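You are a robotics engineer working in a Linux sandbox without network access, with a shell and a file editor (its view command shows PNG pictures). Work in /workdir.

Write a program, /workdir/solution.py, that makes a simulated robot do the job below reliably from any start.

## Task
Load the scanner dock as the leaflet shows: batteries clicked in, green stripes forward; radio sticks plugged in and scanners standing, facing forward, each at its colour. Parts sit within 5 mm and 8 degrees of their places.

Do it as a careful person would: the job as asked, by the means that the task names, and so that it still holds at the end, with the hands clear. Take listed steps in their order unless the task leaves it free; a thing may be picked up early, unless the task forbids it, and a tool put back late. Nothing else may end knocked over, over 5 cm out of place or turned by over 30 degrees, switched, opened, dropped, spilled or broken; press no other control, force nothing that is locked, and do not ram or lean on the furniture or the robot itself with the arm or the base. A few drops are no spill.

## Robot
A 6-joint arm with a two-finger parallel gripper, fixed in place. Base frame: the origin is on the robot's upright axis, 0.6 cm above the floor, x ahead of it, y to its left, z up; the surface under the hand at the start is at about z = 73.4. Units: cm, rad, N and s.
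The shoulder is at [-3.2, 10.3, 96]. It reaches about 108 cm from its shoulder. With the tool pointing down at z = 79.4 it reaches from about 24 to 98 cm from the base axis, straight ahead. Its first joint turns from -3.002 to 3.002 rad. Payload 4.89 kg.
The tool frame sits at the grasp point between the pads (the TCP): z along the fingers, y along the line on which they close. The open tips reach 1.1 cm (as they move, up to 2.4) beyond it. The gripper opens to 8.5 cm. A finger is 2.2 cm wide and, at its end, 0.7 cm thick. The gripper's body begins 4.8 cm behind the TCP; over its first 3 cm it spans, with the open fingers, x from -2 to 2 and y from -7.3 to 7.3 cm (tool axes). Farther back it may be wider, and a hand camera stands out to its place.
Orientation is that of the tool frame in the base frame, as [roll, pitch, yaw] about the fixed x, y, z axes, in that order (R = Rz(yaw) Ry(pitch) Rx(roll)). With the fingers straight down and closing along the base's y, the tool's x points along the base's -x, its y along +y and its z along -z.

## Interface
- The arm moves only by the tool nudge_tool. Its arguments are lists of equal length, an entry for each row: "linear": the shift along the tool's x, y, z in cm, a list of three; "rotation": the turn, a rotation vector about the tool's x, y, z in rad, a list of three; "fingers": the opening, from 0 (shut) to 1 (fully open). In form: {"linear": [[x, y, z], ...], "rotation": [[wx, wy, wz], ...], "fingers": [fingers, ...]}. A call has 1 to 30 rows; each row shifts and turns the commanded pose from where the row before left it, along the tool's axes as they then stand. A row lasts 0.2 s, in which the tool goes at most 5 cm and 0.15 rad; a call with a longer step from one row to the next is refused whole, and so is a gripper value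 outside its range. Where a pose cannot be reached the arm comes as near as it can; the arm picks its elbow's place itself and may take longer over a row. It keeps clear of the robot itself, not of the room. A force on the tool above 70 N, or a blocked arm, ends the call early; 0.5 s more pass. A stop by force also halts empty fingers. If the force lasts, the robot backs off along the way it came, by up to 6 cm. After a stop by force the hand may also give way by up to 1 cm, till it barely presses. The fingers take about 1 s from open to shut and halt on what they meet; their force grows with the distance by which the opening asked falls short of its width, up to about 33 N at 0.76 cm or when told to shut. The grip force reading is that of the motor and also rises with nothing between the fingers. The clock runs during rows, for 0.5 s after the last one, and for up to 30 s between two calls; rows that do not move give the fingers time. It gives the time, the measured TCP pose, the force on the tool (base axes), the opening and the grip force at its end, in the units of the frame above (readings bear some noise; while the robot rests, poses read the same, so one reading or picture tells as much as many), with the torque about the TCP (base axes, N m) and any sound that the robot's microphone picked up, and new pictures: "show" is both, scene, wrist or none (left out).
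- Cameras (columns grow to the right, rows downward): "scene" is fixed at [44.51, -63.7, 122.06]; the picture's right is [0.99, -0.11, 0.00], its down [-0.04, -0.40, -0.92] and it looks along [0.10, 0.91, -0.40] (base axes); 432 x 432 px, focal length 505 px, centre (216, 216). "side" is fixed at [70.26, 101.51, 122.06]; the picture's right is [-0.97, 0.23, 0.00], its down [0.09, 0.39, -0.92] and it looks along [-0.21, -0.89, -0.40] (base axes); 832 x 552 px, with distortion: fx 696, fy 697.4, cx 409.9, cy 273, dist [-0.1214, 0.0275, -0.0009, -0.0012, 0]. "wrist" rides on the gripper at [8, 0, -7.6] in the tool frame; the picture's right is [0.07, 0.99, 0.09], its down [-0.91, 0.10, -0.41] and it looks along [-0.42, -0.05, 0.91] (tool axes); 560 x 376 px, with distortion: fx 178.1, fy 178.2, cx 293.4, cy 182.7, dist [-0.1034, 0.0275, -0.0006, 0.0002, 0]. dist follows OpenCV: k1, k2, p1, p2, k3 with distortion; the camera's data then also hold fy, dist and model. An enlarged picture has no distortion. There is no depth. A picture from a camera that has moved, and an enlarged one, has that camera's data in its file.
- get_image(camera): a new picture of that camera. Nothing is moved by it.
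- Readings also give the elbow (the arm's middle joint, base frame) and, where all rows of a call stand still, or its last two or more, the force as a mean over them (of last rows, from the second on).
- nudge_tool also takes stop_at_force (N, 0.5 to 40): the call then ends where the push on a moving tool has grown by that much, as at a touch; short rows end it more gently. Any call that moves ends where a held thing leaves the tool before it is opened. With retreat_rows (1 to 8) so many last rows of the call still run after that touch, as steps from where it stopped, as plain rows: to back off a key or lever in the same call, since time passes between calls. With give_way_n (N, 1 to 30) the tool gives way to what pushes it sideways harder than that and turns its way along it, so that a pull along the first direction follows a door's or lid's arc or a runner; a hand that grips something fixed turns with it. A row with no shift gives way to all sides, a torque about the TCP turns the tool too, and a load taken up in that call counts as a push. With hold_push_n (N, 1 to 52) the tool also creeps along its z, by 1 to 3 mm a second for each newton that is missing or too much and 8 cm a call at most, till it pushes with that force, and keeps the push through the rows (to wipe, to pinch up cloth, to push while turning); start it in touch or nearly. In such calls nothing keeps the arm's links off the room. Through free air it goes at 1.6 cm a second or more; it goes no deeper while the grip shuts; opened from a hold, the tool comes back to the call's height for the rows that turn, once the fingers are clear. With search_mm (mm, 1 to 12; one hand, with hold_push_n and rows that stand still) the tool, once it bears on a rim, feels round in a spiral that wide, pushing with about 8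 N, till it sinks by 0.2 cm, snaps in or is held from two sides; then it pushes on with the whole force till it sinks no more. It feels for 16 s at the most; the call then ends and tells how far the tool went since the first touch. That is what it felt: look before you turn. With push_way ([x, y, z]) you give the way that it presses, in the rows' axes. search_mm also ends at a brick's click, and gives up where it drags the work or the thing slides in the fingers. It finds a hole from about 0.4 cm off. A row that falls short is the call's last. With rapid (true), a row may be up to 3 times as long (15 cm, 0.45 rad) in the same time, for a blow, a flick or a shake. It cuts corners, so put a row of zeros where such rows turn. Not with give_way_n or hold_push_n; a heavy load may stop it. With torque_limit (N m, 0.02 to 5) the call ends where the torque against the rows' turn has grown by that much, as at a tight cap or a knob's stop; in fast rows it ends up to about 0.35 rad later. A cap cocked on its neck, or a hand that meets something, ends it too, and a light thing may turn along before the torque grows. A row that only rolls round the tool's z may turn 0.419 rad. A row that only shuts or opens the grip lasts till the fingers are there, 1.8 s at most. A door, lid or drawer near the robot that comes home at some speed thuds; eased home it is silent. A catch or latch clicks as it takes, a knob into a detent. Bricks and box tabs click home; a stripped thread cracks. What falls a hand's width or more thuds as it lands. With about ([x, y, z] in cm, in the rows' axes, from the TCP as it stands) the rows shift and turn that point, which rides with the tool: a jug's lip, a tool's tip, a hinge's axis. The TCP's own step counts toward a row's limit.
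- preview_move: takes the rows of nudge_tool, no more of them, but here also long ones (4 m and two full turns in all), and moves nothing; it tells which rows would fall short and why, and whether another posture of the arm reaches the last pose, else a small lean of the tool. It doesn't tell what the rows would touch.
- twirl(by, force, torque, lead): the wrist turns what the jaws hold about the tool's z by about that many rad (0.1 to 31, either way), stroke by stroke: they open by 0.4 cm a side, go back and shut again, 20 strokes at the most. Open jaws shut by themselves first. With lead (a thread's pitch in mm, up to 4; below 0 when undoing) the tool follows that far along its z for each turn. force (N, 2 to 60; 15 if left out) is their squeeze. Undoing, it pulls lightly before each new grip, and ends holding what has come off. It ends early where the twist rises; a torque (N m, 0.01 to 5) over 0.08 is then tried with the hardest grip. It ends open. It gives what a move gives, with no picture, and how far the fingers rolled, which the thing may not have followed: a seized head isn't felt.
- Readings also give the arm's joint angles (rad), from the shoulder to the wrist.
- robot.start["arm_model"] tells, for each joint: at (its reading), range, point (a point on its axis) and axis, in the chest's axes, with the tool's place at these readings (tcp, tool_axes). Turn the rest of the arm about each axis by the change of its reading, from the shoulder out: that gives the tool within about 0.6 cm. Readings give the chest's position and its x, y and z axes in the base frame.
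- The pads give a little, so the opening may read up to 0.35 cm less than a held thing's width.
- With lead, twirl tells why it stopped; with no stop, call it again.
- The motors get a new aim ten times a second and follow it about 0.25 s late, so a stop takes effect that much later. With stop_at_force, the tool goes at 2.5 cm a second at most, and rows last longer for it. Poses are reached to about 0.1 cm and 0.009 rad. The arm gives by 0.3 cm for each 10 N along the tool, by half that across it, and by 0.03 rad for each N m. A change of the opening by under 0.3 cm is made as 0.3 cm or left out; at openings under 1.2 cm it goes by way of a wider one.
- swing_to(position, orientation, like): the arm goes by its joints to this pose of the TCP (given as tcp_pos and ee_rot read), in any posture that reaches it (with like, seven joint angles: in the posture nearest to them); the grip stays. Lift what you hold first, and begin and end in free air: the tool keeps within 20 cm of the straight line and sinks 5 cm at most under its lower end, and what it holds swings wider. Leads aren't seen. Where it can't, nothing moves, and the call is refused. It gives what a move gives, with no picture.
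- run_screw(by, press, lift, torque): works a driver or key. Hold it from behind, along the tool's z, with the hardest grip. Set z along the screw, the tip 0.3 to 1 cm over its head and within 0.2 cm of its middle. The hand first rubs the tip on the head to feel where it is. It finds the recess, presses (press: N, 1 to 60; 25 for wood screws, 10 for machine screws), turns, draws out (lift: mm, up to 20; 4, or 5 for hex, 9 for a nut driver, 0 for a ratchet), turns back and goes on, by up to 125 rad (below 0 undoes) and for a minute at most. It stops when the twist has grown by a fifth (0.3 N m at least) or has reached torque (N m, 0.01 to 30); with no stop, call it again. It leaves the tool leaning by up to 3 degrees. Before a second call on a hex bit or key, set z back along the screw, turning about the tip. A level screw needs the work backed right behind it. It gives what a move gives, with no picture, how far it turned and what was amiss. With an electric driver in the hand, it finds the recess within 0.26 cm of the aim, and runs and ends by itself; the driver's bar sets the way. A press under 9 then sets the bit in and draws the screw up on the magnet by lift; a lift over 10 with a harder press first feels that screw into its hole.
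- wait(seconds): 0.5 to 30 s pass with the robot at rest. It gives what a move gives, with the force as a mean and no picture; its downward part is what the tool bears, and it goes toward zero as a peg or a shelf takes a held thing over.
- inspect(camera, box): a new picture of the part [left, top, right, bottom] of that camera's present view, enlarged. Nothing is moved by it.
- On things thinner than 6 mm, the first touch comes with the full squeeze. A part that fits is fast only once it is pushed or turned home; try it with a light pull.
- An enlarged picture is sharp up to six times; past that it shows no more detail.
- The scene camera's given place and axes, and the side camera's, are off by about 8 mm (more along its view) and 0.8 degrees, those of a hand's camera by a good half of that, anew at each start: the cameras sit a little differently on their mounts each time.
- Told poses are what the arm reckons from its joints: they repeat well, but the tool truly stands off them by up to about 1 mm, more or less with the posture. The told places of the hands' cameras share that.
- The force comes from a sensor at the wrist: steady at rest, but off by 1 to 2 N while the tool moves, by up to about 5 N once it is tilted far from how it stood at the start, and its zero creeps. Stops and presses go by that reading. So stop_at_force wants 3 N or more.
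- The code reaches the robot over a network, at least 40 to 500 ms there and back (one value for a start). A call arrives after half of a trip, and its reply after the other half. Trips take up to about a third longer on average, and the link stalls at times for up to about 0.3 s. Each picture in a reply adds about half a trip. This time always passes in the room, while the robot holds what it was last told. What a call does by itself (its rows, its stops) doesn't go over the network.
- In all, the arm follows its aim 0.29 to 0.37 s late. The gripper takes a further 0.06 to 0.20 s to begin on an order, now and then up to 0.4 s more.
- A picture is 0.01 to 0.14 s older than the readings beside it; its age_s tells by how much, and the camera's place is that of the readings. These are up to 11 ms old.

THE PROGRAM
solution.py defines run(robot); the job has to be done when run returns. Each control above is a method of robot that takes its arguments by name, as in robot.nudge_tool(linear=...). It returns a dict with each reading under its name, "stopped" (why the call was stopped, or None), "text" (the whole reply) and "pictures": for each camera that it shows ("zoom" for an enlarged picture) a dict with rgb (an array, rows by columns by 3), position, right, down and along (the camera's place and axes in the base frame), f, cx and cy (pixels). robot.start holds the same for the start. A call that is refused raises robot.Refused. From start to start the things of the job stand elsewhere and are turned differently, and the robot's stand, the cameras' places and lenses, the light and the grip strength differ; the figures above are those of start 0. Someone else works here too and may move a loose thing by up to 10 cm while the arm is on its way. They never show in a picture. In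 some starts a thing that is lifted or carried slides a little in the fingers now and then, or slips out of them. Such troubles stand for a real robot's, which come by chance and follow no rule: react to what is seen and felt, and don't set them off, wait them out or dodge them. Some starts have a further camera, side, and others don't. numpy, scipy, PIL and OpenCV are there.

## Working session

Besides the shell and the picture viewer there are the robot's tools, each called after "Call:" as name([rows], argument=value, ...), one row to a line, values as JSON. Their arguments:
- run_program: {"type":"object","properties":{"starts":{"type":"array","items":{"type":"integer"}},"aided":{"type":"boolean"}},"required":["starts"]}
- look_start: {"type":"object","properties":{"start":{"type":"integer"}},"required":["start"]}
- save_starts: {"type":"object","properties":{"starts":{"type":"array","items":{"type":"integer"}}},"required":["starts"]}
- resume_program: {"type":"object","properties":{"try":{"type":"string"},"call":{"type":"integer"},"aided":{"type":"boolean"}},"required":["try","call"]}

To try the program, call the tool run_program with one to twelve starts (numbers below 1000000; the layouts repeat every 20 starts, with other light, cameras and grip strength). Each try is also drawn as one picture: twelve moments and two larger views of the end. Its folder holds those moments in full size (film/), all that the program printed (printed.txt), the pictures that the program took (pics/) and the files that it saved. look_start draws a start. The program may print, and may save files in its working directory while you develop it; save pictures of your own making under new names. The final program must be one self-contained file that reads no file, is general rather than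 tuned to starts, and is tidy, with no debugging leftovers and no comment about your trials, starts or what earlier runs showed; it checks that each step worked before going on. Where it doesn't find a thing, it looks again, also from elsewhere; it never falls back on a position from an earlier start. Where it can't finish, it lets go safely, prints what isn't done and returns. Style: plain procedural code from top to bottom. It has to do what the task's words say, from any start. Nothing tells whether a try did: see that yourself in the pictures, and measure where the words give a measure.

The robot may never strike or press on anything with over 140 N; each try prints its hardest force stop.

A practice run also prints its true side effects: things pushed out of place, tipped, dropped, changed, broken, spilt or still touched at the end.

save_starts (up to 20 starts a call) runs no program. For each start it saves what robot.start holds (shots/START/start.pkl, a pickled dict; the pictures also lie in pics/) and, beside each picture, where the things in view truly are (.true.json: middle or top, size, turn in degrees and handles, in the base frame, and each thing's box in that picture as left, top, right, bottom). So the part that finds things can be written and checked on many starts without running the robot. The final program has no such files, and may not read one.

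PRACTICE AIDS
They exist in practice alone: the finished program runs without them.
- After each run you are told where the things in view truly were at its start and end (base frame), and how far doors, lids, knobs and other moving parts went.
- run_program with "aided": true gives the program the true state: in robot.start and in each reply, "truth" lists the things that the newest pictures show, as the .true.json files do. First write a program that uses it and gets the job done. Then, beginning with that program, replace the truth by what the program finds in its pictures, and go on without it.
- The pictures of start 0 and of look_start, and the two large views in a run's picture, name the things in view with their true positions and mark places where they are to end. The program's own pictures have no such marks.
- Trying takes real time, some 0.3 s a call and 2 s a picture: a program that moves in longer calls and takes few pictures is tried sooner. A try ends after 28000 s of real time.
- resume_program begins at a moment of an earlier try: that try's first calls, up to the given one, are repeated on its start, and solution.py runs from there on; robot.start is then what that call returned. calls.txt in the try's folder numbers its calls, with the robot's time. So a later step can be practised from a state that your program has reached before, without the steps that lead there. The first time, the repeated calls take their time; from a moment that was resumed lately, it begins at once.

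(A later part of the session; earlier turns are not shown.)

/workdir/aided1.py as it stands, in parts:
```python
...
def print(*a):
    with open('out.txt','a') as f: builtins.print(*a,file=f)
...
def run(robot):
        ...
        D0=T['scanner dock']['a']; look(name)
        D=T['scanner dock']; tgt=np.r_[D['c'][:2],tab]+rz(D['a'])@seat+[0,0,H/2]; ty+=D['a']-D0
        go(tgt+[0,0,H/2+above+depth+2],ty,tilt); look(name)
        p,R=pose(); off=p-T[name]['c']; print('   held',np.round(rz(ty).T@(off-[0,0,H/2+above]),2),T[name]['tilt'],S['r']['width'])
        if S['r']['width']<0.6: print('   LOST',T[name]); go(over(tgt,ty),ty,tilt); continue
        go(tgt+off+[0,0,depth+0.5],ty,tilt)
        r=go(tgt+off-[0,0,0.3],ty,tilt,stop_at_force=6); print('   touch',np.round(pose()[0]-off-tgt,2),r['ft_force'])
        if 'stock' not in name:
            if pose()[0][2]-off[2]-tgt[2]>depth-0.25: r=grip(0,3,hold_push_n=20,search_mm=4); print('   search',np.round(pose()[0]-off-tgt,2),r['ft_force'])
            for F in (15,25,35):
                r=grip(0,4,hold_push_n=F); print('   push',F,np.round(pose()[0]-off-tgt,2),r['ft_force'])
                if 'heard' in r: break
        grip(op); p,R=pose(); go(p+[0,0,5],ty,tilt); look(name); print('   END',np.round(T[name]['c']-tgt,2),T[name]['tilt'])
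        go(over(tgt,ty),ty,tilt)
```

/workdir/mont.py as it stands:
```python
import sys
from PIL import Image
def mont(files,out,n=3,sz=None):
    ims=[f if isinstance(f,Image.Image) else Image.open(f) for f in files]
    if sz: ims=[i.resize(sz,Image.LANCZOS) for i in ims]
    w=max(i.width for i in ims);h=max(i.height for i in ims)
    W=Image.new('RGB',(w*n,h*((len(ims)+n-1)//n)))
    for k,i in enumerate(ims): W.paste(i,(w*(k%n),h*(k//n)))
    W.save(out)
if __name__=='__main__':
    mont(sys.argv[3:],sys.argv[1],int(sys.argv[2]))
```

Call:
run_program(starts=[0,1,2,4,5,9], aided=true)

```text
start 0: the program ran to its end; ended at 237 s after 142 calls; force stops 0; side effects: none; picture: runs/006_start0/film.png
truly, at the start (base frame, cm): scanner dock middle [66.6, 19.4, 76.7], turned 99.0 degrees; yellow stocktake scanner middle [63.1, 44.9, 81.9], turned -94.0 degrees; blue stocktake scanner middle [63.9, 54.5, 81.9], turned -94.0 degrees; scanner battery middle [63.5, -6.0, 77.3], turned 94.0 degrees; scanner battery middle [63.9, -11.4, 77.3], turned -86.0 degrees; scanner battery middle [64.3, -16.8, 77.3], turned 94.0 degrees; yellow radio stick middle [58.1, -15.3, 76.4], turned 94.0 degrees; blue radio stick middle [57.6, -8.4, 76.4], turned 94.0 degrees; scanner holder middle [65.5, 49.5, 75.1], turned -94.0 degrees
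truly, at the end (base frame, cm): scanner dock middle [66.6, 19.4, 76.7], turned 99.0 degrees; yellow stocktake scanner middle [68.4, 7.1, 84.5], turned 99.0 degrees; blue stocktake scanner middle [64.5, 31.6, 84.6], turned 98.0 degrees; scanner battery middle [64.3, 13.6, 79.9], turned 99.0 degrees; scanner battery middle [63.4, 18.9, 79.9], turned 99.0 degrees; scanner battery middle [62.6, 24.2, 79.9], turned 99.0 degrees; yellow radio stick middle [71.0, 14.5, 78.2], turned -171.0 degrees; blue radio stick middle [69.3, 25.5, 78.2], turned -171.0 degrees; scanner dock leaflet middle [88.3, 26.4, 86.7], turned -85.0 degrees; scanner holder middle [65.5, 49.5, 75.1], turned -94.0 degrees

start 1: the program ran to its end; ended at 221 s after 141 calls; force stops 0; side effects: none; picture: runs/006_start1/film.png
truly, at the start (base frame, cm): scanner dock middle [59.7, -32.8, 77.1], turned 143.0 degrees; yellow stocktake scanner middle [85.7, -13.1, 82.3], turned -126.0 degrees; blue stocktake scanner middle [80.0, -20.8, 82.3], turned -126.0 degrees; scanner battery middle [46.2, -54.9, 77.7], turned 20.0 degrees; scanner battery middle [41.2, -56.7, 77.7], turned -160.0 degrees; scanner battery middle [36.1, -58.5, 77.7], turned 20.0 degrees; yellow radio stick middle [35.8, -52.2, 76.8], turned 22.0 degrees; blue radio stick middle [42.4, -49.9, 76.8], turned 20.0 degrees; battery holder middle [40.1, -53.9, 75.1], turned -160.0 degrees
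truly, at the end (base frame, cm): scanner dock middle [59.7, -32.8, 77.1], turned 143.0 degrees; yellow stocktake scanner middle [69.6, -40.4, 84.9], turned 143.0 degrees; blue stocktake scanner middle [49.8, -25.5, 84.9], turned 143.0 degrees; scanner battery middle [62.2, -38.6, 80.3], turned 143.0 degrees; scanner battery middle [57.8, -35.3, 80.3], turned 143.0 degrees; scanner battery middle [53.5, -32.1, 80.3], turned 143.0 degrees; yellow radio stick middle [66.3, -33.2, 78.6], turned 53.0 degrees; blue radio stick middle [57.5, -26.6, 78.5], turned -127.0 degrees; scanner dock leaflet middle [80.4, -53.5, 87.0], turned -145.0 degrees; scanner holder middle [84.5, -18.2, 75.5], turned -126.0 degrees

start 2: the program ran to its end; ended at 255 s after 142 calls; force stops 0; side effects: none; picture: runs/006_start2/film.png
truly, at the start (base frame, cm): scanner dock middle [71.4, -26.6, 77.4], turned -124.0 degrees; yellow stocktake scanner middle [88.4, 0.3, 82.6], turned -119.0 degrees; blue stocktake scanner middle [83.7, -8.1, 82.6], turned -119.0 degrees; scanner battery middle [56.3, -45.8, 78.0], turned 64.0 degrees; scanner battery middle [53.9, -50.7, 78.0], turned -116.0 degrees; scanner battery middle [51.6, -55.6, 78.0], turned 64.0 degrees; yellow radio stick middle [50.1, -44.9, 77.1], turned -113.0 degrees; blue radio stick middle [47.0, -51.2, 77.1], turned -116.0 degrees; duster middle [10.1, -71.0, 76.1], its own corners [[7.6, -71.9, 74.4], [13.0, -82.6, 74.4], [19.2, -59.0, 74.6], [-2.2, -61.5, 74.6]], 37% lying open; battery holder middle [51.2, -49.4, 75.4], turned -116.0 degrees
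truly, at the end (base frame, cm): scanner dock middle [71.4, -26.6, 77.4], turned -124.0 degrees; yellow stocktake scanner middle [78.5, -16.3, 85.2], turned -124.0 degrees; blue stocktake scanner middle [64.6, -36.9, 85.2], turned -124.0 degrees; scanner battery middle [77.1, -23.9, 80.7], turned -124.0 degrees; scanner battery middle [74.1, -28.4, 80.6], turned -124.0 degrees; scanner battery middle [71.1, -32.9, 80.6], turned -124.0 degrees; yellow radio stick middle [71.5, -20.0, 78.9], turned -34.0 degrees; blue radio stick middle [65.3, -29.1, 78.9], turned -34.0 degrees; scanner holder middle [87.9, -4.9, 75.8], turned -119.0 degrees; scanner dock leaflet middle [94.4, -37.6, 87.4], turned -131.0 degrees

start 4: the program ran to its end; ended at 207 s after 134 calls; force stops 0; side effects: none; picture: runs/006_start4/film.png
truly, at the start (base frame, cm): scanner dock middle [70.2, -30.0, 78.1], turned -140.0 degrees; yellow stocktake scanner middle [89.4, -11.3, 83.4], turned -92.0 degrees; blue stocktake scanner middle [89.8, -1.7, 83.4], turned -92.0 degrees; scanner battery middle [54.0, -51.3, 78.7], turned 42.0 degrees; scanner battery middle [50.0, -54.9, 78.7], turned -138.0 degrees; scanner battery middle [46.0, -58.5, 78.7], turned 42.0 degrees; yellow radio stick middle [48.6, -48.1, 77.9], turned 43.0 degrees; blue radio stick middle [43.4, -52.8, 77.9], turned 43.0 degrees; scanner holder middle [91.6, -6.5, 76.5], turned -92.0 degrees
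truly, at the end (base frame, cm): scanner dock middle [70.2, -30.0, 78.1], turned -140.0 degrees; yellow stocktake scanner middle [79.7, -22.1, 86.0], turned -140.0 degrees; blue stocktake scanner middle [60.9, -38.1, 86.0], turned -140.0 degrees; scanner battery middle [76.4, -29.0, 81.3], turned -140.0 degrees; scanner battery middle [50.0, -54.9, 78.7], turned -138.0 degrees; scanner battery middle [68.1, -36.0, 81.4], turned -140.0 degrees; yellow radio stick middle [72.0, -23.7, 79.6], turned 130.0 degrees; blue radio stick middle [63.7, -30.9, 79.6], turned 130.0 degrees; scanner dock leaflet middle [84.8, -48.8, 88.1], turned -134.0 degrees; scanner holder middle [91.6, -6.5, 76.5], turned -92.0 degrees

start 5: the program ran to its end; ended at 280 s after 146 calls; force stops 0; side effects: none; picture: runs/006_start5/film.png
truly, at the start (base frame, cm): scanner dock middle [60.1, 35.7, 77.1], turned -97.0 degrees; yellow stocktake scanner middle [60.1, 68.8, 82.4], turned -89.0 degrees; blue stocktake scanner middle [60.3, 59.2, 82.4], turned -89.0 degrees; scanner battery middle [64.4, 13.3, 77.7], turned 95.0 degrees; scanner battery middle [64.9, 7.9, 77.7], turned -82.0 degrees; scanner battery middle [65.4, 2.5, 77.7], turned 95.0 degrees; yellow radio stick middle [59.2, 3.8, 76.9], turned 100.0 degrees; blue radio stick middle [58.6, 10.8, 76.9], turned 95.0 degrees; battery holder middle [61.9, 7.6, 75.1], turned -85.0 degrees; duster middle [48.3, -38.5, 75.8], its own corners [[47.2, -40.9, 74.1], [58.6, -44.5, 74.1], [46.0, -23.6, 74.4], [32.9, -40.6, 74.3]], 37% lying open
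truly, at the end (base frame, cm): scanner dock middle [60.1, 35.7, 77.1], turned -97.0 degrees; yellow stocktake scanner middle [61.9, 48.1, 85.0], turned -97.0 degrees; blue stocktake scanner middle [58.7, 23.3, 85.0], turned -97.0 degrees; scanner battery middle [63.9, 40.7, 80.3], turned -97.0 degrees; scanner battery middle [63.2, 35.3, 80.3], turned -97.0 degrees; scanner battery middle [62.6, 30.0, 80.3], turned -97.0 degrees; yellow radio stick middle [57.4, 41.6, 78.9], turned 173.0 degrees; blue radio stick middle [55.8, 30.8, 78.6], turned 173.0 degrees; scanner dock leaflet middle [83.3, 43.2, 87.1], turned -88.0 degrees; scanner holder middle [62.2, 64.0, 75.5], turned -89.0 degrees

start 9: the program ran to its end; ended at 224 s after 143 calls; force stops 0; side effects: none; picture: runs/006_start9/film.png
truly, at the start (base frame, cm): scanner dock middle [76.1, -34.5, 76.5], turned -125.0 degrees; yellow stocktake scanner middle [100.5, -6.7, 81.8], turned -145.0 degrees; blue stocktake scanner middle [92.6, -12.3, 81.8], turned -145.0 degrees; scanner battery middle [59.6, -52.9, 77.1], turned 56.0 degrees; scanner battery middle [56.6, -57.4, 77.1], turned -124.0 degrees; scanner battery middle [53.5, -61.8, 77.1], turned 56.0 degrees; yellow radio stick middle [49.6, -56.9, 76.3], turned 59.0 degrees; blue radio stick middle [53.6, -51.1, 76.3], turned -121.0 degrees
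truly, at the end (base frame, cm): scanner dock middle [76.1, -34.5, 76.5], turned -125.0 degrees; yellow stocktake scanner middle [83.4, -24.4, 84.4], turned -125.0 degrees; blue stocktake scanner middle [69.1, -44.7, 84.4], turned -125.0 degrees; scanner battery middle [81.8, -31.9, 79.7], turned -125.0 degrees; scanner battery middle [78.7, -36.4, 79.7], turned -125.0 degrees; scanner battery middle [75.6, -40.8, 79.7], turned -125.0 degrees; yellow radio stick middle [76.4, -28.0, 78.0], turned 145.0 degrees; blue radio stick middle [70.0, -37.0, 78.0], turned -35.0 degrees; scanner dock leaflet middle [95.1, -50.0, 86.5], turned -141.0 degrees; scanner holder middle [97.7, -11.2, 74.9], turned -145.0 degrees
```

```bash
cd /workdir; grep -E "MOVED|LOST|search" runs/006*/out.txt | cut -c1-250; grep -h '!' runs/006*/out.txt | grep -v -E "\['TOUCH'\]|\['heard: snap'\]" | cut -c1-330; echo; grep -h held runs/006*/out.txt | tr -d ' ' | tr '\n' ' '; echo; grep -A12 "yellow radio" runs/006_start5/out.txt | cut -c1-200;  grep -A6 "battery1" runs/006_start4/out.txt | cut -c1-200
```

```text
runs/006_start0/out.txt:   search [0.05 0.28 0.45] [0.0, 0.5, 0.8]
runs/006_start2/out.txt:   search [-0.05  0.06  0.46] [4.3, -4.6, 7.6]
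runs/006_start4/out.txt:   LOST {'name': 'scanner battery', 'centre': [50.0, -54.9, 78.7], 'size': [3.6, 2.0, 6.6], 'yaw': -138.0, 'tilt': 0, 'foot_top_z': [75.4, 82.0], 'c': array([ 50. , -54.9,  78.7]), 'a': np.float64(-2.4085543677521746)}
runs/006_start5/out.txt:   search [ 0.12 -0.04  0.54] [-16.5, 3.5, 10.7]
runs/006_start5/out.txt:   search [-0.15  0.41  0.47] [-0.3, 0.6, 0.7]
runs/006_start9/out.txt:   search [ 0.2  -0.04  0.06] [-1.6, -0.3, 1.3]
   ! 158.8 [69.34, 25.58, 81.2] [0.0, 0.5, 0.8] 1.07 | ['the tool went since the first touch: [0.07, 0.3, -0.29]', 'stopped in row 3: it sank and bears again, or is held from two sides; the commanded pose is now the measured one']
   ! 183.1 [65.21, -29.05, 81.94] [4.3, -4.6, 7.6] 1.07 | ['the tool went since the first touch: [-0.1, 0.09, -0.34]']
   ! 47.1 [50.03, -54.95, 87.03] [-0.3, 0.1, -0.3] 0.0 | ['stopped in row 4: the held thing left the tool; the commanded pose is now the measured one']
   ! 154.0 [57.26, 41.6, 81.74] [-16.5, 3.5, 10.7] 1.07 | ['the tool went since the first touch: [0.13, -0.04, -0.09]']
   ! 204.3 [55.75, 31.09, 81.65] [-0.3, 0.6, 0.7] 1.07 | ['the tool went since the first touch: [-0.18, 0.4, -0.5]', 'stopped in row 3: it sank and bears again, or is held from two sides; the commanded pose is now the measured one']
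   ! 131.5 [76.55, -27.93, 80.7] [-1.6, -0.3, 1.3] 1.08 | ['the tool went since the first touch: [0.22, 0.0, -0.65]', 'heard: snap', 'stopped in row 3: it sank and bears again, or is held from two sides; the commanded pose is now the measured one']

held[0.13-0.010.07]12.0 held[0.150.04-0.01]12.0 held[-0.04-0.03-0.]02.0 held[0.040.020.35]01.07 held[0.030.1-0.05]11.07 !158.8[69.34,25.58,81.2][0.0,0.5,0.8]1.07|['thetoolwentsincethefirsttouch:[0.07,0.3,-0.29]','stoppedinrow3:itsankandbearsagain,orisheldfromtwosides;thecommandedposeisnowthemeasuredone'] held[-0.05-0.040.37]15.39 held[0.02-0.11-0.03]15.39 held[-0.110.0.27]01.99 held[-0.0.041.11]01.99 held[0.040.030.02]01.99 held[-0.01-0.040.23]01.08 held[-0.12-0.03-0.01]01.08 held[-0.19-0.070.61]25.4 held[-0.05-0.010.11]05.4 held[-0.02-0.02-0.02]02.0 held[0.09-0.020.09]02.0 held[-0.160.0.05]02.0 held[0.11-0.070.07]01.07 held[0.090.01-0.02]01.07 held[0.10.08-0.07]15.39 held[-0.05-0.050.02]05.39 held[-0.12-0.070.24]02.01 !47.1[50.03,-54.95,87.03][-0.3,0.1,-0.3]0.0|['stoppedinrow4:theheldthingleftthetool;thecommandedposeisnowthemeasuredone'] held[31.432.887.23]00.0 held[-0.120.02-0.06]12.01 held[0.02-0.070.08]11.08 held[0.03-0.060.21]11.08 held[0.04-0.050.05]05.39 held[0.01-0.060.03]05.39 held[0.040.030.03]02.0 held[0.-0.02-0.11]02.0 held[-0.13-0.01-0.05]02.0 held[0.06-0.030.]01.07 held[-0.04-0.-0.02]11.07 !204.3[55.75,31.09,81.65][-0.3,0.6,0.7]1.07|['thetoolwentsincethefirsttouch:[-0.18,0.4,-0.5]','stoppedinrow3:itsankandbearsagain,orisheldfromtwosides;thecommandedposeisnowthemeasuredone'] held[-0.010.050.03]05.4 held[-0.11-0.050.02]05.4 held[-0.-0.03-0.04]02.0 held[-0.130.03-0.04]02.0 held[0.040.01-0.07]02.0 held[-0.01-0.060.04]01.08 !131.5[76.55,-27.93,80.7][-1.6,-0.3,1.3]1.08|['thetoolwentsincethefirsttouch:[0.22,0.0,-0.65]','heard:snap','stoppedinrow3:itsankandbearsagain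,orisheldfromtwosides;thecommandedposeisnowthemeasuredone'] held[0.040.030.05]11.08 held[0.020.010.02]05.39 held[0.04-0.040.15]15.39 
yellow radio stick tilt 0
   held [ 0.06 -0.03  0.  ] 0 1.07
   ! 136.3 [57.1, 41.64, 81.86] [1.4, 0.1, -2.2] 1.07 | ['TOUCH']
   touch [-0.04  0.    0.66] [1.4, 0.1, -2.2]
   ! 154.0 [57.26, 41.6, 81.74] [-16.5, 3.5, 10.7] 1.07 | ['the tool went since the first touch: [0.13, -0.04, -0.09]']
   search [ 0.12 -0.04  0.54] [-16.5, 3.5, 10.7]
   push 15 [ 0.15 -0.05  0.54] [-16.9, 3.4, 15.1]
   push 25 [ 0.31 -0.07  0.4 ] [-13.4, 2.5, 22.8]
   push 35 [ 0.43 -0.06  0.19] [-14.1, 0.4, 33.4]
   END [0.2  0.   0.35] 7
blue radio stick tilt 0
   held [-0.04 -0.   -0.02] 1 1.07
   ! 190.6 [55.9, 30.7, 82.11] [-0.5, 0.5, 1.7] 1.07 | ['TOUCH']
scanner battery1 tilt 0
   ! 47.1 [50.03, -54.95, 87.03] [-0.3, 0.1, -0.3] 0.0 | ['stopped in row 4: the held thing left the tool; the commanded pose is now the measured one']
   held [31.43  2.88  7.23] 0 0.0
   LOST {'name': 'scanner battery', 'centre': [50.0, -54.9, 78.7], 'size': [3.6, 2.0, 6.6], 'yaw': -138.0, 'tilt': 0, 'foot_top_z': [75.4, 82.0], 'c': array([ 50. , -54.9,  78.7]), 'a': np.float64(-2.
scanner battery2 tilt 0
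   held [-0.12  0.02 -0.06] 1 2.01
   ! 79.5 [68.22, -35.85, 85.2] [0.5, 0.0, -4.1] 2.01 | ['TOUCH']
```

```bash
cd /workdir; sed -i 's/>depth-0.25: r=grip/>depth-0.12: r=grip/' aided1.py; cp aided1.py solution.py
```

```text
(no output)
```

Call:
run_program(starts=[6,7,8,10,11,12,13,14,16,17,18,19], aided=true)

```text
start 6: the program ran to its end; ended at 228 s after 145 calls; force stops 0; side effects: none; picture: runs/007_start6/film.png
truly, at the start (base frame, cm): scanner dock middle [65.0, -35.5, 76.6], turned 34.0 degrees; yellow stocktake scanner middle [84.2, -21.2, 81.8], turned -114.0 degrees; blue stocktake scanner middle [88.1, -12.4, 81.8], turned -114.0 degrees; scanner battery middle [47.5, -57.8, 77.2], turned 49.0 degrees; scanner battery middle [44.0, -61.8, 77.2], turned -131.0 degrees; scanner battery middle [40.4, -65.9, 77.2], turned 49.0 degrees; yellow radio stick middle [37.2, -60.5, 76.3], turned 49.0 degrees; blue radio stick middle [41.8, -55.2, 76.3], turned 49.0 degrees; battery holder middle [41.7, -59.9, 74.6], turned -131.0 degrees
truly, at the end (base frame, cm): scanner dock middle [65.0, -35.5, 76.6], turned 34.0 degrees; yellow stocktake scanner middle [55.2, -42.9, 85.3], turned 34.0 degrees; blue stocktake scanner middle [75.2, -28.5, 84.4], turned 34.0 degrees; scanner battery middle [58.7, -35.9, 79.8], turned 34.0 degrees; scanner battery middle [63.2, -32.9, 79.8], turned 34.0 degrees; scanner battery middle [67.6, -29.9, 79.8], turned 34.0 degrees; yellow radio stick middle [62.5, -41.6, 78.0], turned 124.0 degrees; blue radio stick middle [71.6, -35.4, 78.0], turned 124.0 degrees; scanner dock leaflet middle [83.2, -53.9, 86.5], turned -135.0 degrees; scanner holder middle [88.0, -17.7, 75.0],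 turned -114.0 degrees

start 7: the program ran to its end; ended at 238 s after 145 calls; force stops 0; side effects: none; picture: runs/007_start7/film.png
truly, at the start (base frame, cm): scanner dock middle [59.3, -35.8, 77.9], turned -141.0 degrees; yellow stocktake scanner middle [90.3, -13.8, 83.1], turned -157.0 degrees; blue stocktake scanner middle [81.4, -17.5, 83.1], turned -157.0 degrees; scanner battery middle [41.1, -54.7, 78.5], turned -144.0 degrees; scanner battery middle [36.9, -58.0, 78.5], turned -143.0 degrees; scanner battery middle [32.7, -61.4, 78.5], turned 39.0 degrees; yellow radio stick middle [35.9, -51.2, 77.6], turned -141.0 degrees; blue radio stick middle [30.4, -55.6, 77.6], turned -141.0 degrees
truly, at the end (base frame, cm): scanner dock middle [59.3, -35.8, 77.9], turned -141.0 degrees; yellow stocktake scanner middle [68.9, -28.1, 85.7], turned -141.0 degrees; blue stocktake scanner middle [49.8, -43.7, 85.7], turned -141.0 degrees; scanner battery middle [65.5, -34.8, 81.1], turned -141.0 degrees; scanner battery middle [61.3, -38.3, 81.1], turned -141.0 degrees; scanner battery middle [57.1, -41.7, 81.1], turned -141.0 degrees; yellow radio stick middle [61.3, -29.5, 79.3], turned -51.0 degrees; blue radio stick middle [52.7, -36.5, 79.3], turned -50.0 degrees; scanner dock leaflet middle [70.8, -57.3, 87.8], turned -140.0 degrees; scanner holder middle [86.6, -17.6, 76.3], turned -157.0 degrees

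start 8: the program ran to its end; ended at 238 s after 143 calls; force stops 0; side effects: none; picture: runs/007_start8/film.png
truly, at the start (base frame, cm): scanner dock middle [72.7, -33.3, 76.4], turned -126.0 degrees; yellow stocktake scanner middle [93.1, -1.9, 81.6], turned -129.0 degrees; blue stocktake scanner middle [87.1, -9.4, 81.6], turned -129.0 degrees; scanner battery middle [58.7, -54.3, 77.0], turned 37.0 degrees; scanner battery middle [54.4, -57.5, 77.0], turned -143.0 degrees; scanner battery middle [50.1, -60.7, 77.0], turned 36.0 degrees; yellow radio stick middle [53.6, -50.6, 76.1], turned 32.0 degrees; blue radio stick middle [48.0, -54.8, 76.1], turned -147.0 degrees
truly, at the end (base frame, cm): scanner dock middle [72.7, -33.3, 76.4], turned -126.0 degrees; yellow stocktake scanner middle [80.1, -23.4, 84.2], turned -126.0 degrees; blue stocktake scanner middle [65.6, -43.4, 84.2], turned -126.0 degrees; scanner battery middle [78.5, -30.9, 79.6], turned -126.0 degrees; scanner battery middle [75.3, -35.2, 79.6], turned -126.0 degrees; scanner battery middle [72.1, -39.6, 79.6], turned -126.0 degrees; yellow radio stick middle [73.1, -26.8, 77.8], turned -36.0 degrees; blue radio stick middle [66.6, -35.6, 77.9], turned -36.0 degrees; scanner dock leaflet middle [88.8, -50.4, 86.4], turned -131.0 degrees; scanner holder middle [91.7, -7.0, 74.8], turned -129.0 degrees

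start 10: the program ran to its end; ended at 199 s after 143 calls; force stops 0; side effects: none; picture: runs/007_start10/film.png
truly, at the start (base frame, cm): scanner dock middle [62.7, 30.3, 76.8], turned -107.0 degrees; yellow stocktake scanner middle [63.4, 69.3, 82.0], turned -95.0 degrees; blue stocktake scanner middle [62.6, 59.7, 82.0], turned -95.0 degrees; scanner battery middle [61.5, 5.8, 77.4], turned 100.0 degrees; scanner battery middle [62.5, 0.5, 77.4], turned -80.0 degrees; scanner battery middle [63.4, -4.8, 77.4], turned -82.0 degrees; yellow radio stick middle [55.9, 2.8, 76.5], turned -76.0 degrees; blue radio stick middle [57.2, -4.0, 76.5], turned 105.0 degrees
truly, at the end (base frame, cm): scanner dock middle [62.7, 30.3, 76.8], turned -107.0 degrees; yellow stocktake scanner middle [66.4, 42.2, 84.6], turned -107.0 degrees; blue stocktake scanner middle [59.2, 18.4, 84.6], turned -107.0 degrees; scanner battery middle [67.3, 34.6, 80.0], turned -107.0 degrees; scanner battery middle [65.7, 29.4, 80.0], turned -107.0 degrees; scanner battery middle [64.2, 24.2, 80.0], turned -107.0 degrees; yellow radio stick middle [60.8, 36.7, 78.3], turned -17.0 degrees; blue radio stick middle [57.7, 26.1, 78.3], turned 163.0 degrees; scanner dock leaflet middle [87.0, 23.9, 86.8], turned -85.0 degrees; scanner holder middle [65.0, 64.3, 75.2], turned -95.0 degrees

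start 11: the program ran to its end; ended at 216 s after 141 calls; force stops 0; side effects: none; picture: runs/007_start11/film.png
truly, at the start (base frame, cm): scanner dock middle [65.2, -43.6, 76.7], turned -123.0 degrees; yellow stocktake scanner middle [88.9, -21.0, 82.0], turned -138.0 degrees; blue stocktake scanner middle [81.7, -27.3, 82.0], turned -138.0 degrees; scanner battery middle [46.0, -60.7, 77.3], turned 54.0 degrees; scanner battery middle [42.8, -65.0, 77.3], turned 56.0 degrees; scanner battery middle [39.6, -69.4, 77.3], turned 54.0 degrees; yellow radio stick middle [35.9, -64.3, 76.5], turned 54.0 degrees; blue radio stick middle [40.0, -58.6, 76.5], turned 54.0 degrees; battery holder middle [40.4, -63.2, 74.7], turned -126.0 degrees
truly, at the end (base frame, cm): scanner dock middle [65.2, -43.6, 76.7], turned -123.0 degrees; yellow stocktake scanner middle [72.0, -33.3, 84.6], turned -123.0 degrees; blue stocktake scanner middle [58.5, -54.1, 84.6], turned -123.0 degrees; scanner battery middle [70.8, -40.8, 79.9], turned -123.0 degrees; scanner battery middle [67.9, -45.3, 80.0], turned -123.0 degrees; scanner battery middle [64.9, -49.8, 80.0], turned -123.0 degrees; yellow radio stick middle [65.2, -37.0, 78.2], turned 147.0 degrees; blue radio stick middle [59.2, -46.2, 78.2], turned 147.0 degrees; scanner holder middle [86.7, -25.7, 75.1], turned -138.0 degrees; scanner dock leaflet middle [76.6, -63.6, 86.7], turned -137.0 degrees

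start 12: the program ran to its end; ended at 184 s after 137 calls; force stops 0; side effects: none; picture: runs/007_start12/film.png
truly, at the start (base frame, cm): scanner dock middle [66.9, 11.9, 76.3], turned -91.0 degrees; yellow stocktake scanner middle [64.3, 48.2, 81.6], turned -113.0 degrees; blue stocktake scanner middle [60.6, 39.3, 81.6], turned -113.0 degrees; scanner battery middle [63.7, -10.8, 76.9], turned 91.0 degrees; scanner battery middle [63.7, -16.2, 76.9], turned -89.0 degrees; scanner battery middle [63.8, -21.6, 76.9], turned 91.0 degrees; yellow radio stick middle [57.8, -19.8, 76.1], turned 91.0 degrees; blue radio stick middle [57.7, -12.8, 76.1], turned -87.0 degrees; battery holder middle [60.7, -16.3, 74.3], turned -89.0 degrees; scanner dock leaflet middle [87.9, 16.8, 86.3], turned -96.0 degrees
truly, at the end (base frame, cm): scanner dock middle [66.9, 11.9, 76.3], turned -91.0 degrees; yellow stocktake scanner middle [64.2, 48.2, 81.6], turned -113.0 degrees; blue stocktake scanner middle [66.8, -0.5, 84.2], turned -91.0 degrees; scanner battery middle [70.2, 17.3, 79.5], turned -91.0 degrees; scanner battery middle [70.1, 11.9, 79.5], turned -91.0 degrees; scanner battery middle [70.0, 6.5, 79.5], turned -91.0 degrees; yellow radio stick middle [63.4, 17.5, 77.8], turned 179.0 degrees; blue radio stick middle [63.2, 6.5, 77.8], turned -1.0 degrees; scanner dock leaflet middle [87.9, 16.8, 86.3], turned -96.0 degrees; scanner holder middle [64.3, 43.0, 74.7], turned -113.0 degrees

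start 13: the program ran to its end; ended at 223 s after 143 calls; force stops 0; side effects: none; picture: runs/007_start13/film.png
truly, at the start (base frame, cm): scanner dock middle [69.4, -19.3, 77.5], turned -134.0 degrees; yellow stocktake scanner middle [88.6, 8.4, 82.7], turned -114.0 degrees; blue stocktake scanner middle [84.7, -0.4, 82.7], turned -114.0 degrees; scanner battery middle [55.0, -41.4, 78.1], turned 48.0 degrees; scanner battery middle [51.4, -45.5, 78.1], turned -132.0 degrees; scanner battery middle [47.9, -49.5, 78.1], turned 48.0 degrees; yellow radio stick middle [44.6, -44.1, 77.2], turned -135.0 degrees; blue radio stick middle [49.3, -38.9, 77.2], turned 48.0 degrees; battery holder middle [49.2, -43.5, 75.5], turned -132.0 degrees
truly, at the end (base frame, cm): scanner dock middle [69.4, -19.3, 77.5], turned -134.0 degrees; yellow stocktake scanner middle [78.2, -10.5, 85.3], turned -134.0 degrees; blue stocktake scanner middle [60.9, -28.3, 85.3], turned -134.0 degrees; scanner battery middle [75.5, -17.7, 80.7], turned -134.0 degrees; scanner battery middle [71.8, -21.5, 80.7], turned -134.0 degrees; scanner battery middle [68.0, -25.4, 80.7], turned -134.0 degrees; yellow radio stick middle [70.7, -12.9, 78.9], turned -44.0 degrees; blue radio stick middle [63.1, -20.8, 78.9], turned 136.0 degrees; scanner dock leaflet middle [92.3, -31.7, 87.5], turned -126.0 degrees; scanner holder middle [88.5, 3.2, 75.9], turned -114.0 degrees

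start 14: the program ran to its end; ended at 198 s after 142 calls; force stops 0; side effects: none; picture: runs/007_start14/film.png
truly, at the start (base frame, cm): scanner dock middle [78.1, -26.8, 78.2], turned -122.0 degrees; yellow stocktake scanner middle [94.9, -10.4, 83.5], turned -124.0 degrees; blue stocktake scanner middle [100.3, -2.4, 83.5], turned -125.0 degrees; scanner battery middle [62.9, -51.1, 78.8], turned 43.0 degrees; scanner battery middle [58.9, -54.7, 78.8], turned -137.0 degrees; scanner battery middle [55.0, -58.4, 78.8], turned 43.0 degrees; yellow radio stick middle [52.3, -52.7, 78.0], turned 43.0 degrees; blue radio stick middle [57.4, -47.9, 78.0], turned 43.0 degrees
truly, at the end (base frame, cm): scanner dock middle [78.1, -26.8, 78.2], turned -122.0 degrees; yellow stocktake scanner middle [84.8, -16.3, 86.1], turned -122.0 degrees; blue stocktake scanner middle [71.8, -37.3, 86.1], turned -122.0 degrees; scanner battery middle [83.7, -23.9, 81.4], turned -122.0 degrees; scanner battery middle [80.8, -28.5, 81.4], turned -122.0 degrees; scanner battery middle [78.0, -33.1, 81.4], turned -122.0 degrees; yellow radio stick middle [78.0, -20.2, 79.7], turned 148.0 degrees; blue radio stick middle [72.2, -29.5, 79.7], turned 148.0 degrees; scanner dock leaflet middle [90.8, -49.3, 88.2], turned -123.0 degrees; battery holder middle [56.9, -52.5, 76.2], turned -137.0 degrees

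start 16: the program ran to its end; ended at 189 s after 141 calls; force stops 0; side effects: none; picture: runs/007_start16/film.png
truly, at the start (base frame, cm): scanner dock middle [64.5, 23.8, 76.6], turned -127.0 degrees; yellow stocktake scanner middle [67.2, 47.0, 81.8], turned -94.0 degrees; blue stocktake scanner middle [67.8, 56.6, 81.8], turned -94.0 degrees; scanner battery middle [72.4, -3.0, 77.2], turned 98.0 degrees; scanner battery middle [73.2, -8.4, 77.2], turned -82.0 degrees; scanner battery middle [73.9, -13.7, 77.2], turned 98.0 degrees; yellow radio stick middle [67.7, -12.7, 76.3], turned -85.0 degrees; blue radio stick middle [66.8, -5.8, 76.3], turned 98.0 degrees
truly, at the end (base frame, cm): scanner dock middle [64.5, 23.8, 76.6], turned -127.0 degrees; yellow stocktake scanner middle [72.1, 33.7, 84.4], turned -127.0 degrees; blue stocktake scanner middle [57.1, 13.8, 84.4], turned -127.0 degrees; scanner battery middle [70.3, 26.2, 79.8], turned -127.0 degrees; scanner battery middle [67.1, 21.9, 79.8], turned -127.0 degrees; scanner battery middle [63.8, 17.6, 79.8], turned -127.0 degrees; yellow radio stick middle [64.9, 30.4, 78.0], turned -37.0 degrees; blue radio stick middle [58.3, 21.6, 78.0], turned 143.0 degrees; battery holder middle [70.2, -8.8, 74.6], turned -82.0 degrees; scanner dock leaflet middle [91.6, 13.6, 86.5], turned -91.0 degrees

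start 17: the program ran to its end; ended at 228 s after 145 calls; force stops 0; side effects: none; picture: runs/007_start17/film.png
truly, at the start (base frame, cm): scanner dock middle [66.5, -44.3, 77.0], turned -134.0 degrees; yellow stocktake scanner middle [90.2, -15.3, 82.2], turned -134.0 degrees; blue stocktake scanner middle [83.4, -22.2, 82.2], turned -134.0 degrees; scanner battery middle [50.3, -60.9, 77.6], turned 31.0 degrees; scanner battery middle [45.6, -63.7, 77.6], turned -149.0 degrees; scanner battery middle [41.0, -66.5, 77.6], turned 31.0 degrees; yellow radio stick middle [45.5, -56.7, 76.7], turned -149.0 degrees; blue radio stick middle [39.5, -60.3, 76.7], turned -153.0 degrees; battery holder middle [44.1, -61.1, 75.0], turned -149.0 degrees
truly, at the end (base frame, cm): scanner dock middle [66.5, -44.3, 77.0], turned -134.0 degrees; yellow stocktake scanner middle [75.1, -35.5, 84.8], turned -134.0 degrees; blue stocktake scanner middle [58.0, -53.3, 84.8], turned -134.0 degrees; scanner battery middle [72.5, -42.6, 80.2], turned -134.0 degrees; scanner battery middle [68.8, -46.6, 80.2], turned -134.0 degrees; scanner battery middle [65.1, -50.4, 80.2], turned -134.0 degrees; yellow radio stick middle [67.7, -37.9, 78.5], turned -44.0 degrees; blue radio stick middle [60.1, -45.8, 78.4], turned -44.0 degrees; scanner dock leaflet middle [86.2, -56.6, 86.9], turned -147.0 degrees; scanner holder middle [88.3, -20.2, 75.4], turned -135.0 degrees

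start 18: the program ran to its end; ended at 213 s after 136 calls; force stops 0; side effects: none; picture: runs/007_start18/film.png
truly, at the start (base frame, cm): scanner dock middle [65.5, 30.2, 77.4], turned -88.0 degrees; yellow stocktake scanner middle [65.4, 67.4, 82.6], turned -91.0 degrees; blue stocktake scanner middle [65.3, 57.8, 82.6], turned -91.0 degrees; scanner battery middle [66.3, 4.7, 78.0], turned 85.0 degrees; scanner battery middle [65.8, -0.7, 78.0], turned -95.0 degrees; scanner battery middle [65.3, -6.0, 78.0], turned 85.0 degrees; yellow radio stick middle [60.1, 3.4, 77.1], turned 85.0 degrees; blue radio stick middle [59.5, -3.6, 77.1], turned 85.0 degrees; battery holder middle [62.8, -0.4, 75.4], turned -95.0 degrees
truly, at the end (base frame, cm): scanner dock middle [65.5, 30.2, 77.4], turned -88.0 degrees; yellow stocktake scanner middle [65.2, 42.5, 85.2], turned -88.0 degrees; blue stocktake scanner middle [66.0, 17.9, 85.2], turned -88.0 degrees; scanner battery middle [68.6, 35.7, 80.6], turned -88.0 degrees; scanner battery middle [65.7, -0.6, 78.0], turned -95.0 degrees; scanner battery middle [68.9, 24.9, 80.6], turned -88.0 degrees; yellow radio stick middle [61.8, 35.6, 78.8], turned -178.0 degrees; blue radio stick middle [62.1, 24.6, 78.8], turned -178.0 degrees; scanner holder middle [67.4, 62.6, 75.8], turned -91.0 degrees; scanner dock leaflet middle [89.6, 22.2, 87.3], turned -92.0 degrees

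start 19: the program ran to its end; ended at 237 s after 141 calls; force stops 0; side effects: none; picture: runs/007_start19/film.png
truly, at the start (base frame, cm): scanner dock middle [69.3, -25.6, 76.7], turned -45.0 degrees; yellow stocktake scanner middle [94.2, -9.2, 81.9], turned -164.0 degrees; blue stocktake scanner middle [85.0, -11.9, 81.9], turned -164.0 degrees; scanner battery middle [51.2, -51.1, 77.3], turned 50.0 degrees; scanner battery middle [47.7, -55.2, 77.3], turned -130.0 degrees; scanner battery middle [44.3, -59.4, 77.3], turned 50.0 degrees; yellow radio stick middle [45.4, -48.7, 76.4], turned -130.0 degrees; blue radio stick middle [40.9, -54.0, 76.4], turned 51.0 degrees; battery holder middle [45.4, -53.3, 74.7], turned -130.0 degrees
truly, at the end (base frame, cm): scanner dock middle [69.3, -25.6, 76.7], turned -45.0 degrees; yellow stocktake scanner middle [60.5, -16.9, 84.5], turned -45.0 degrees; blue stocktake scanner middle [78.1, -34.3, 84.5], turned -45.0 degrees; scanner battery middle [67.8, -19.5, 79.9], turned -45.0 degrees; scanner battery middle [71.6, -23.3, 80.0], turned -45.0 degrees; scanner battery middle [75.4, -27.2, 80.0], turned -45.0 degrees; yellow radio stick middle [64.9, -22.3, 77.6], turned -138.0 degrees; blue radio stick middle [70.6, -32.0, 78.2], turned -135.0 degrees
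```

```bash
cd /workdir; grep -E "MOVED|LOST|search" runs/007*/out.txt | cut -c1-120; grep '!' runs/007*/out.txt | grep -v -E "\['TOUCH'\]|\['heard: snap'\]" | cut -c10-230; echo; grep -h "  held" runs/007*/out.txt | python3 -c "
import sys,re
for l in sys.stdin:
    v=[float(x) for x in re.findall(r'-?[\d.]+',l)]
    if abs(v[0])>0.2 or abs(v[2])>0.3 or v[3]>1: print(v,end=' ')"; echo; grep -A9 "yellow radio" runs/007_start19/out.txt | cut -c1-200;  grep -A5 "yellow stock" runs/007_start6/out.txt | cut -c1-200; echo; for d in runs/00[67]*; do echo -n "$(grep -A1 snap $d/out.txt | grep -o 'push ..' | cut -c6- | tr '\n' ' ')|"; done
```

```text
runs/007_start10/out.txt:   search [-0.05  0.23  0.55] [-0.1, 0.8, -0.4]
runs/007_start12/out.txt:   LOST {'name': 'yellow stocktake scanner', 'centre': [64.2, 48.2, 81.6], 'size': [5.6, 9.3, 1
runs/007_start14/out.txt:   search [ 0.09 -0.01 -0.01] [0.8, -0.8, 0.0]
runs/007_start17/out.txt:   search [-0.3  -0.27  0.4 ] [0.9, -0.1, 0.8]
runs/007_start18/out.txt:   LOST {'name': 'scanner battery', 'centre': [65.7, -0.6, 78.0], 'size': [3.6, 2.0, 6.6], 'yaw
runs/007_start7/out.txt:   search [-0.07  0.07  0.01] [0.9, -0.4, -0.9]
runs/007_start7/out.txt:   search [-0.21  0.08  0.44] [0.2, -1.7, 2.5]
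start10/out.txt:   ! 113.5 [60.84, 36.88, 81.55] [-0.1, 0.8, -0.4] 1.09 | ['the tool went since the first touch: [-0.09, 0.29, -0.33]', 'stopped in row 3: it sank and bears again, or is held from two sides; the commanded 
start12/out.txt:   ! 177.0 [64.28, 48.18, 93.37] [-0.2, 0.2, 0.1] 4.11 | ['stopped in row 4: the held thing left the tool; the commanded pose is now the measured one']
start14/out.txt:   ! 114.5 [78.01, -20.18, 82.35] [0.8, -0.8, 0.0] 1.08 | ['the tool went since the first touch: [0.05, 0.0, -0.72]', 'heard: snap', 'stopped in row 3: it sank and bears again, or is held from two sides; t
start17/out.txt:   ! 129.9 [67.4, -38.13, 81.41] [0.9, -0.1, 0.8] 1.08 | ['the tool went since the first touch: [-0.31, -0.18, -0.33]', 'stopped in row 3: it sank and bears again, or is held from two sides; the commanded 
start18/out.txt:   ! 45.0 [65.83, -0.74, 86.31] [-0.7, -0.1, 0.2] 0.0 | ['stopped in row 4: the held thing left the tool; the commanded pose is now the measured one']
start6/out.txt:   ! 185.5 [54.91, -42.04, 99.95] [0.1, 0.1, -1.7] 5.4 | ['out of reach, approached as far as the arm can: row 4 (row 4: joint 6 at its end (1 is at the shoulder); short by 3.4 cm and 0.017 rad)']
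start6/out.txt:   ! 187.2 [54.93, -42.17, 96.24] [0.1, 0.3, -1.7] 5.4 | ['out of reach, approached as far as the arm can: row 2 (row 2: joint 6 at its end (1 is at the shoulder); short by 1.3 cm and 0.017 rad)']
start6/out.txt:   ! 189.4 [54.89, -42.27, 93.94] [-1.0, -1.1, 0.1] 5.4 | ['out of reach, approached as far as the arm can: row 2 (row 2: joint 6 at its end (1 is at the shoulder); short by 0.9 cm and 0.017 rad)', 'TOUCH']
start6/out.txt:   ! 192.6 [55.01, -42.11, 95.6] [0.0, -0.4, -0.1] 8.52 | ['out of reach, approached as far as the arm can: row 1 (row 1: joint 6 at its end (1 is at the shoulder); short by 0.9 cm and 0.017 rad)']
start6/out.txt:   ! 194.6 [54.91, -42.18, 105.38] [-0.1, 0.2, -0.3] 8.52 | ['out of reach, approached as far as the arm can: row 3 (row 3: joint 6 at its end (1 is at the shoulder); short by 1.3 cm and 0.017 rad)']
start7/out.txt:   ! 126.1 [61.27, -29.5, 81.99] [0.9, -0.4, -0.9] 1.09 | ['the tool went since the first touch: [-0.05, 0.03, -0.83]', 'heard: snap', 'stopped in row 3: it sank and bears again, or is held from two sides; 
start7/out.txt:   ! 168.2 [52.55, -36.35, 82.37] [0.2, -1.7, 2.5] 1.09 | ['the tool went since the first touch: [-0.28, 0.13, -0.32]', 'stopped in row 3: it sank and bears again, or is held from two sides; the commanded p

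[-0.05, 0.0, 0.71, 0.0, 5.38] [0.0, -0.03, 0.71, 1.0, 2.0] [-0.1, -0.04, 0.34, 0.0, 5.39] [-3.42, 23.89, 7.91, 0.0, 0.0] [-0.11, 0.02, 0.37, 1.0, 5.38] [-0.1, 0.01, 0.33, 1.0, 5.38] [0.09, 0.05, 0.49, 1.0, 2.0] [-30.88, 4.07, 7.3, 0.0, 0.0] 
yellow radio stick tilt 0
   held [-0.04 -0.02  0.09] 0 1.08
   ! 123.0 [62.87, -24.23, 81.65] [0.9, -0.3, 0.7] 1.08 | ['TOUCH']
   touch [-0.01 -0.01  0.76] [0.9, -0.3, 0.7]
   push 15 [ 0.02 -0.    0.7 ] [-3.4, 1.2, 16.9]
   push 25 [ 0.02 -0.01  0.7 ] [-3.9, 2.6, 23.2]
   push 35 [ 0.06 -0.01  0.68] [-5.4, 4.3, 34.2]
   END [ 2.03  1.96 -0.55] 90
blue radio stick tilt 0
   held [ 0.01  0.04 -0.03] 0 1.08
yellow stocktake scanner tilt 0
   ! 185.5 [54.91, -42.04, 99.95] [0.1, 0.1, -1.7] 5.4 | ['out of reach, approached as far as the arm can: row 4 (row 4: joint 6 at its end (1 is at the shoulder); short by 3.4 cm and 0.017 rad)']
   held [ 0.09  0.07 -0.1 ] 0 5.4
   ! 187.2 [54.93, -42.17, 96.24] [0.1, 0.3, -1.7] 5.4 | ['out of reach, approached as far as the arm can: row 2 (row 2: joint 6 at its end (1 is at the shoulder); short by 1.3 cm and 0.017 rad)']
   ! 189.4 [54.89, -42.27, 93.94] [-1.0, -1.1, 0.1] 5.4 | ['out of reach, approached as far as the arm can: row 2 (row 2: joint 6 at its end (1 is at the shoulder); short by 0.9 cm and 0.017 rad)', 'T
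   touch [0.13 0.1  2.84] [-1.0, -1.1, 0.1]

15 15 15 25 35 |25 25 25 15 15 |15 25 25 15 25 |15 15 25 25 |15 25 25 35 |15 25 25 15 |25 25 15 25 25 |25 15 15 25 25 |25 25 25 25 15 |25 25 25 15 35 |25 15 15 15 |15 25 15 25 25 |25 25 25 35 25 |25 25 25 25 |25 15 15 15 |25 25 25 35 35 |25 15 15 35 |25 25 25 25 25 |
```

```bash
cd /workdir
cat > colstat.py <<'EOF'
import pickle,json,numpy as np,cv2
from geo import rz
st,log=pickle.load(open('runs/004_start3/log.pkl','rb'))
def white(rgb):
    p=rgb.reshape(-1,3).astype(float); l=p.min(1); a,b=np.percentile(l,[70,92]); return np.median(p[(l>=a)&(l<=b)],0)
print([tuple(int(x) for x in white(log[i][3]['pictures']['zoom']['rgb'])) for i in (0,3,6,21,27,40,45,62)],white(st['pictures']['wrist']['rgb']))
for s in range(20):
    d=pickle.load(open(f'shots/{s}/start.pkl','rb')); w=d['pictures']['wrist']
    T={o['name']:o for c in('scene','wrist') for o in json.load(open(f'shots/{s}/pics/000_{c}.true.json'))['things']}
    W=white(w['rgb']); im=cv2.GaussianBlur(w['rgb'].astype('f'),(0,0),0.8)/W
    Tw={o['name']:o for o in json.load(open(f'shots/{s}/pics/000_wrist.true.json'))['things']}
    out=[s,W.astype(int)]
    if 'scanner dock' in Tw:
        l,t,r,b=Tw['scanner dock']['box']; p=im[t:b,l:r].reshape(-1,3)
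        for v in (np.minimum(p[:,0],p[:,1])-p[:,2],p[:,2]-np.maximum(p[:,0],p[:,1])): out.append(np.round(np.median(p[np.argsort(-v)[:40]],0),2))
    c=(np.array(T['blue radio stick']['centre'])+T['yellow radio stick']['centre'])/2-[0,0,.4]-w['position']
    x=np.array([c@w['right'],c@w['down']])/(c@w['along']); r2=x@x; u=(x*(1+w['dist'][0]*r2+w['dist'][1]*r2*r2)*w['f']+[w['cx'],w['cy']]).astype(int)
    if 0<u[0]<560 and 0<u[1]<376: out.append(np.round(im[u[1],u[0]],2))
    g=np.linalg.norm(im[:,2:]-im[:,:-2],axis=2); out.append(round(float(np.median(g)),4))
    print(*out)
EOF
python3 colstat.py
```

```text
[(190, 179, 158), (204, 191, 168), (187, 175, 155), (175, 163, 143), (159, 149, 131), (166, 156, 137), (209, 196, 173), (197, 185, 163)] [189. 178. 157.]
0 [174 141 125] [0.89 0.75 0.23] [0.24 0.39 0.67] [0.29 0.31 0.34] 0.0149
1 [152 151 123] [0.81 0.65 0.14] [0.31 0.48 0.89] [0.3  0.31 0.34] 0.0204
2 [143 137 141] [0.29 0.29 0.28] [0.26 0.44 0.81] [0.36 0.37 0.42] 0.0207
3 [189 178 157] [0.96 0.86 0.21] [0.4  0.56 0.94] [0.29 0.3  0.31] 0.0136
4 [178 191 174] [0.8  0.69 0.25] [0.24 0.4  0.77] [0.28 0.29 0.32] 0.0171
5 [178 163 153] [0.93 0.79 0.27] [0.3  0.46 0.76] [0.3  0.31 0.34] 0.0087
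6 [163 156 146] [0.9  0.76 0.35] [0.26 0.39 0.67] [0.3  0.3  0.33] 0.0133
7 [171 161 152] [0.95 0.78 0.23] [0.37 0.54 0.94] 0.0127
8 [183 181 173] [0.72 0.61 0.16] [0.22 0.34 0.67] [0.24 0.25 0.27] 0.0156
9 [211 212 198] [0.84 0.7  0.18] [0.34 0.49 0.8 ] [0.27 0.27 0.3 ] 0.0103
10 [217 206 189] [0.71 0.58 0.21] [0.21 0.36 0.6 ] [0.31 0.32 0.31] 0.0083
11 [166 153 141] [0.87 0.72 0.2 ] [0.39 0.55 0.9 ] [0.26 0.27 0.3 ] 0.0169
12 [181 174 159] [1.05 0.81 0.29] [0.39 0.6  0.99] [0.29 0.29 0.32] 0.0138
13 [136 136 133] [0.78 0.65 0.2 ] [0.16 0.29 0.56] [0.21 0.22 0.24] 0.0144
14 [175 156 142] [0.83 0.68 0.23] [0.25 0.41 0.72] 0.0123
15 [138 140 121] [0.83 0.67 0.09] [0.23 0.41 0.81] [0.27 0.28 0.31] 0.0158
16 [162 142 134] [0.74 0.58 0.22] [0.23 0.4  0.68] [0.3  0.3  0.33] 0.0125
17 [156 162 161] [0.78 0.63 0.26] [0.39 0.52 0.78] [0.25 0.26 0.29] 0.0118
18 [195 191 180] [0.8  0.69 0.19] [0.27 0.38 0.71] [0.31 0.32 0.35] 0.0149
19 [198 197 166] [0.86 0.72 0.22] [0.2  0.34 0.66] [0.34 0.34 0.39] 0.0161
```

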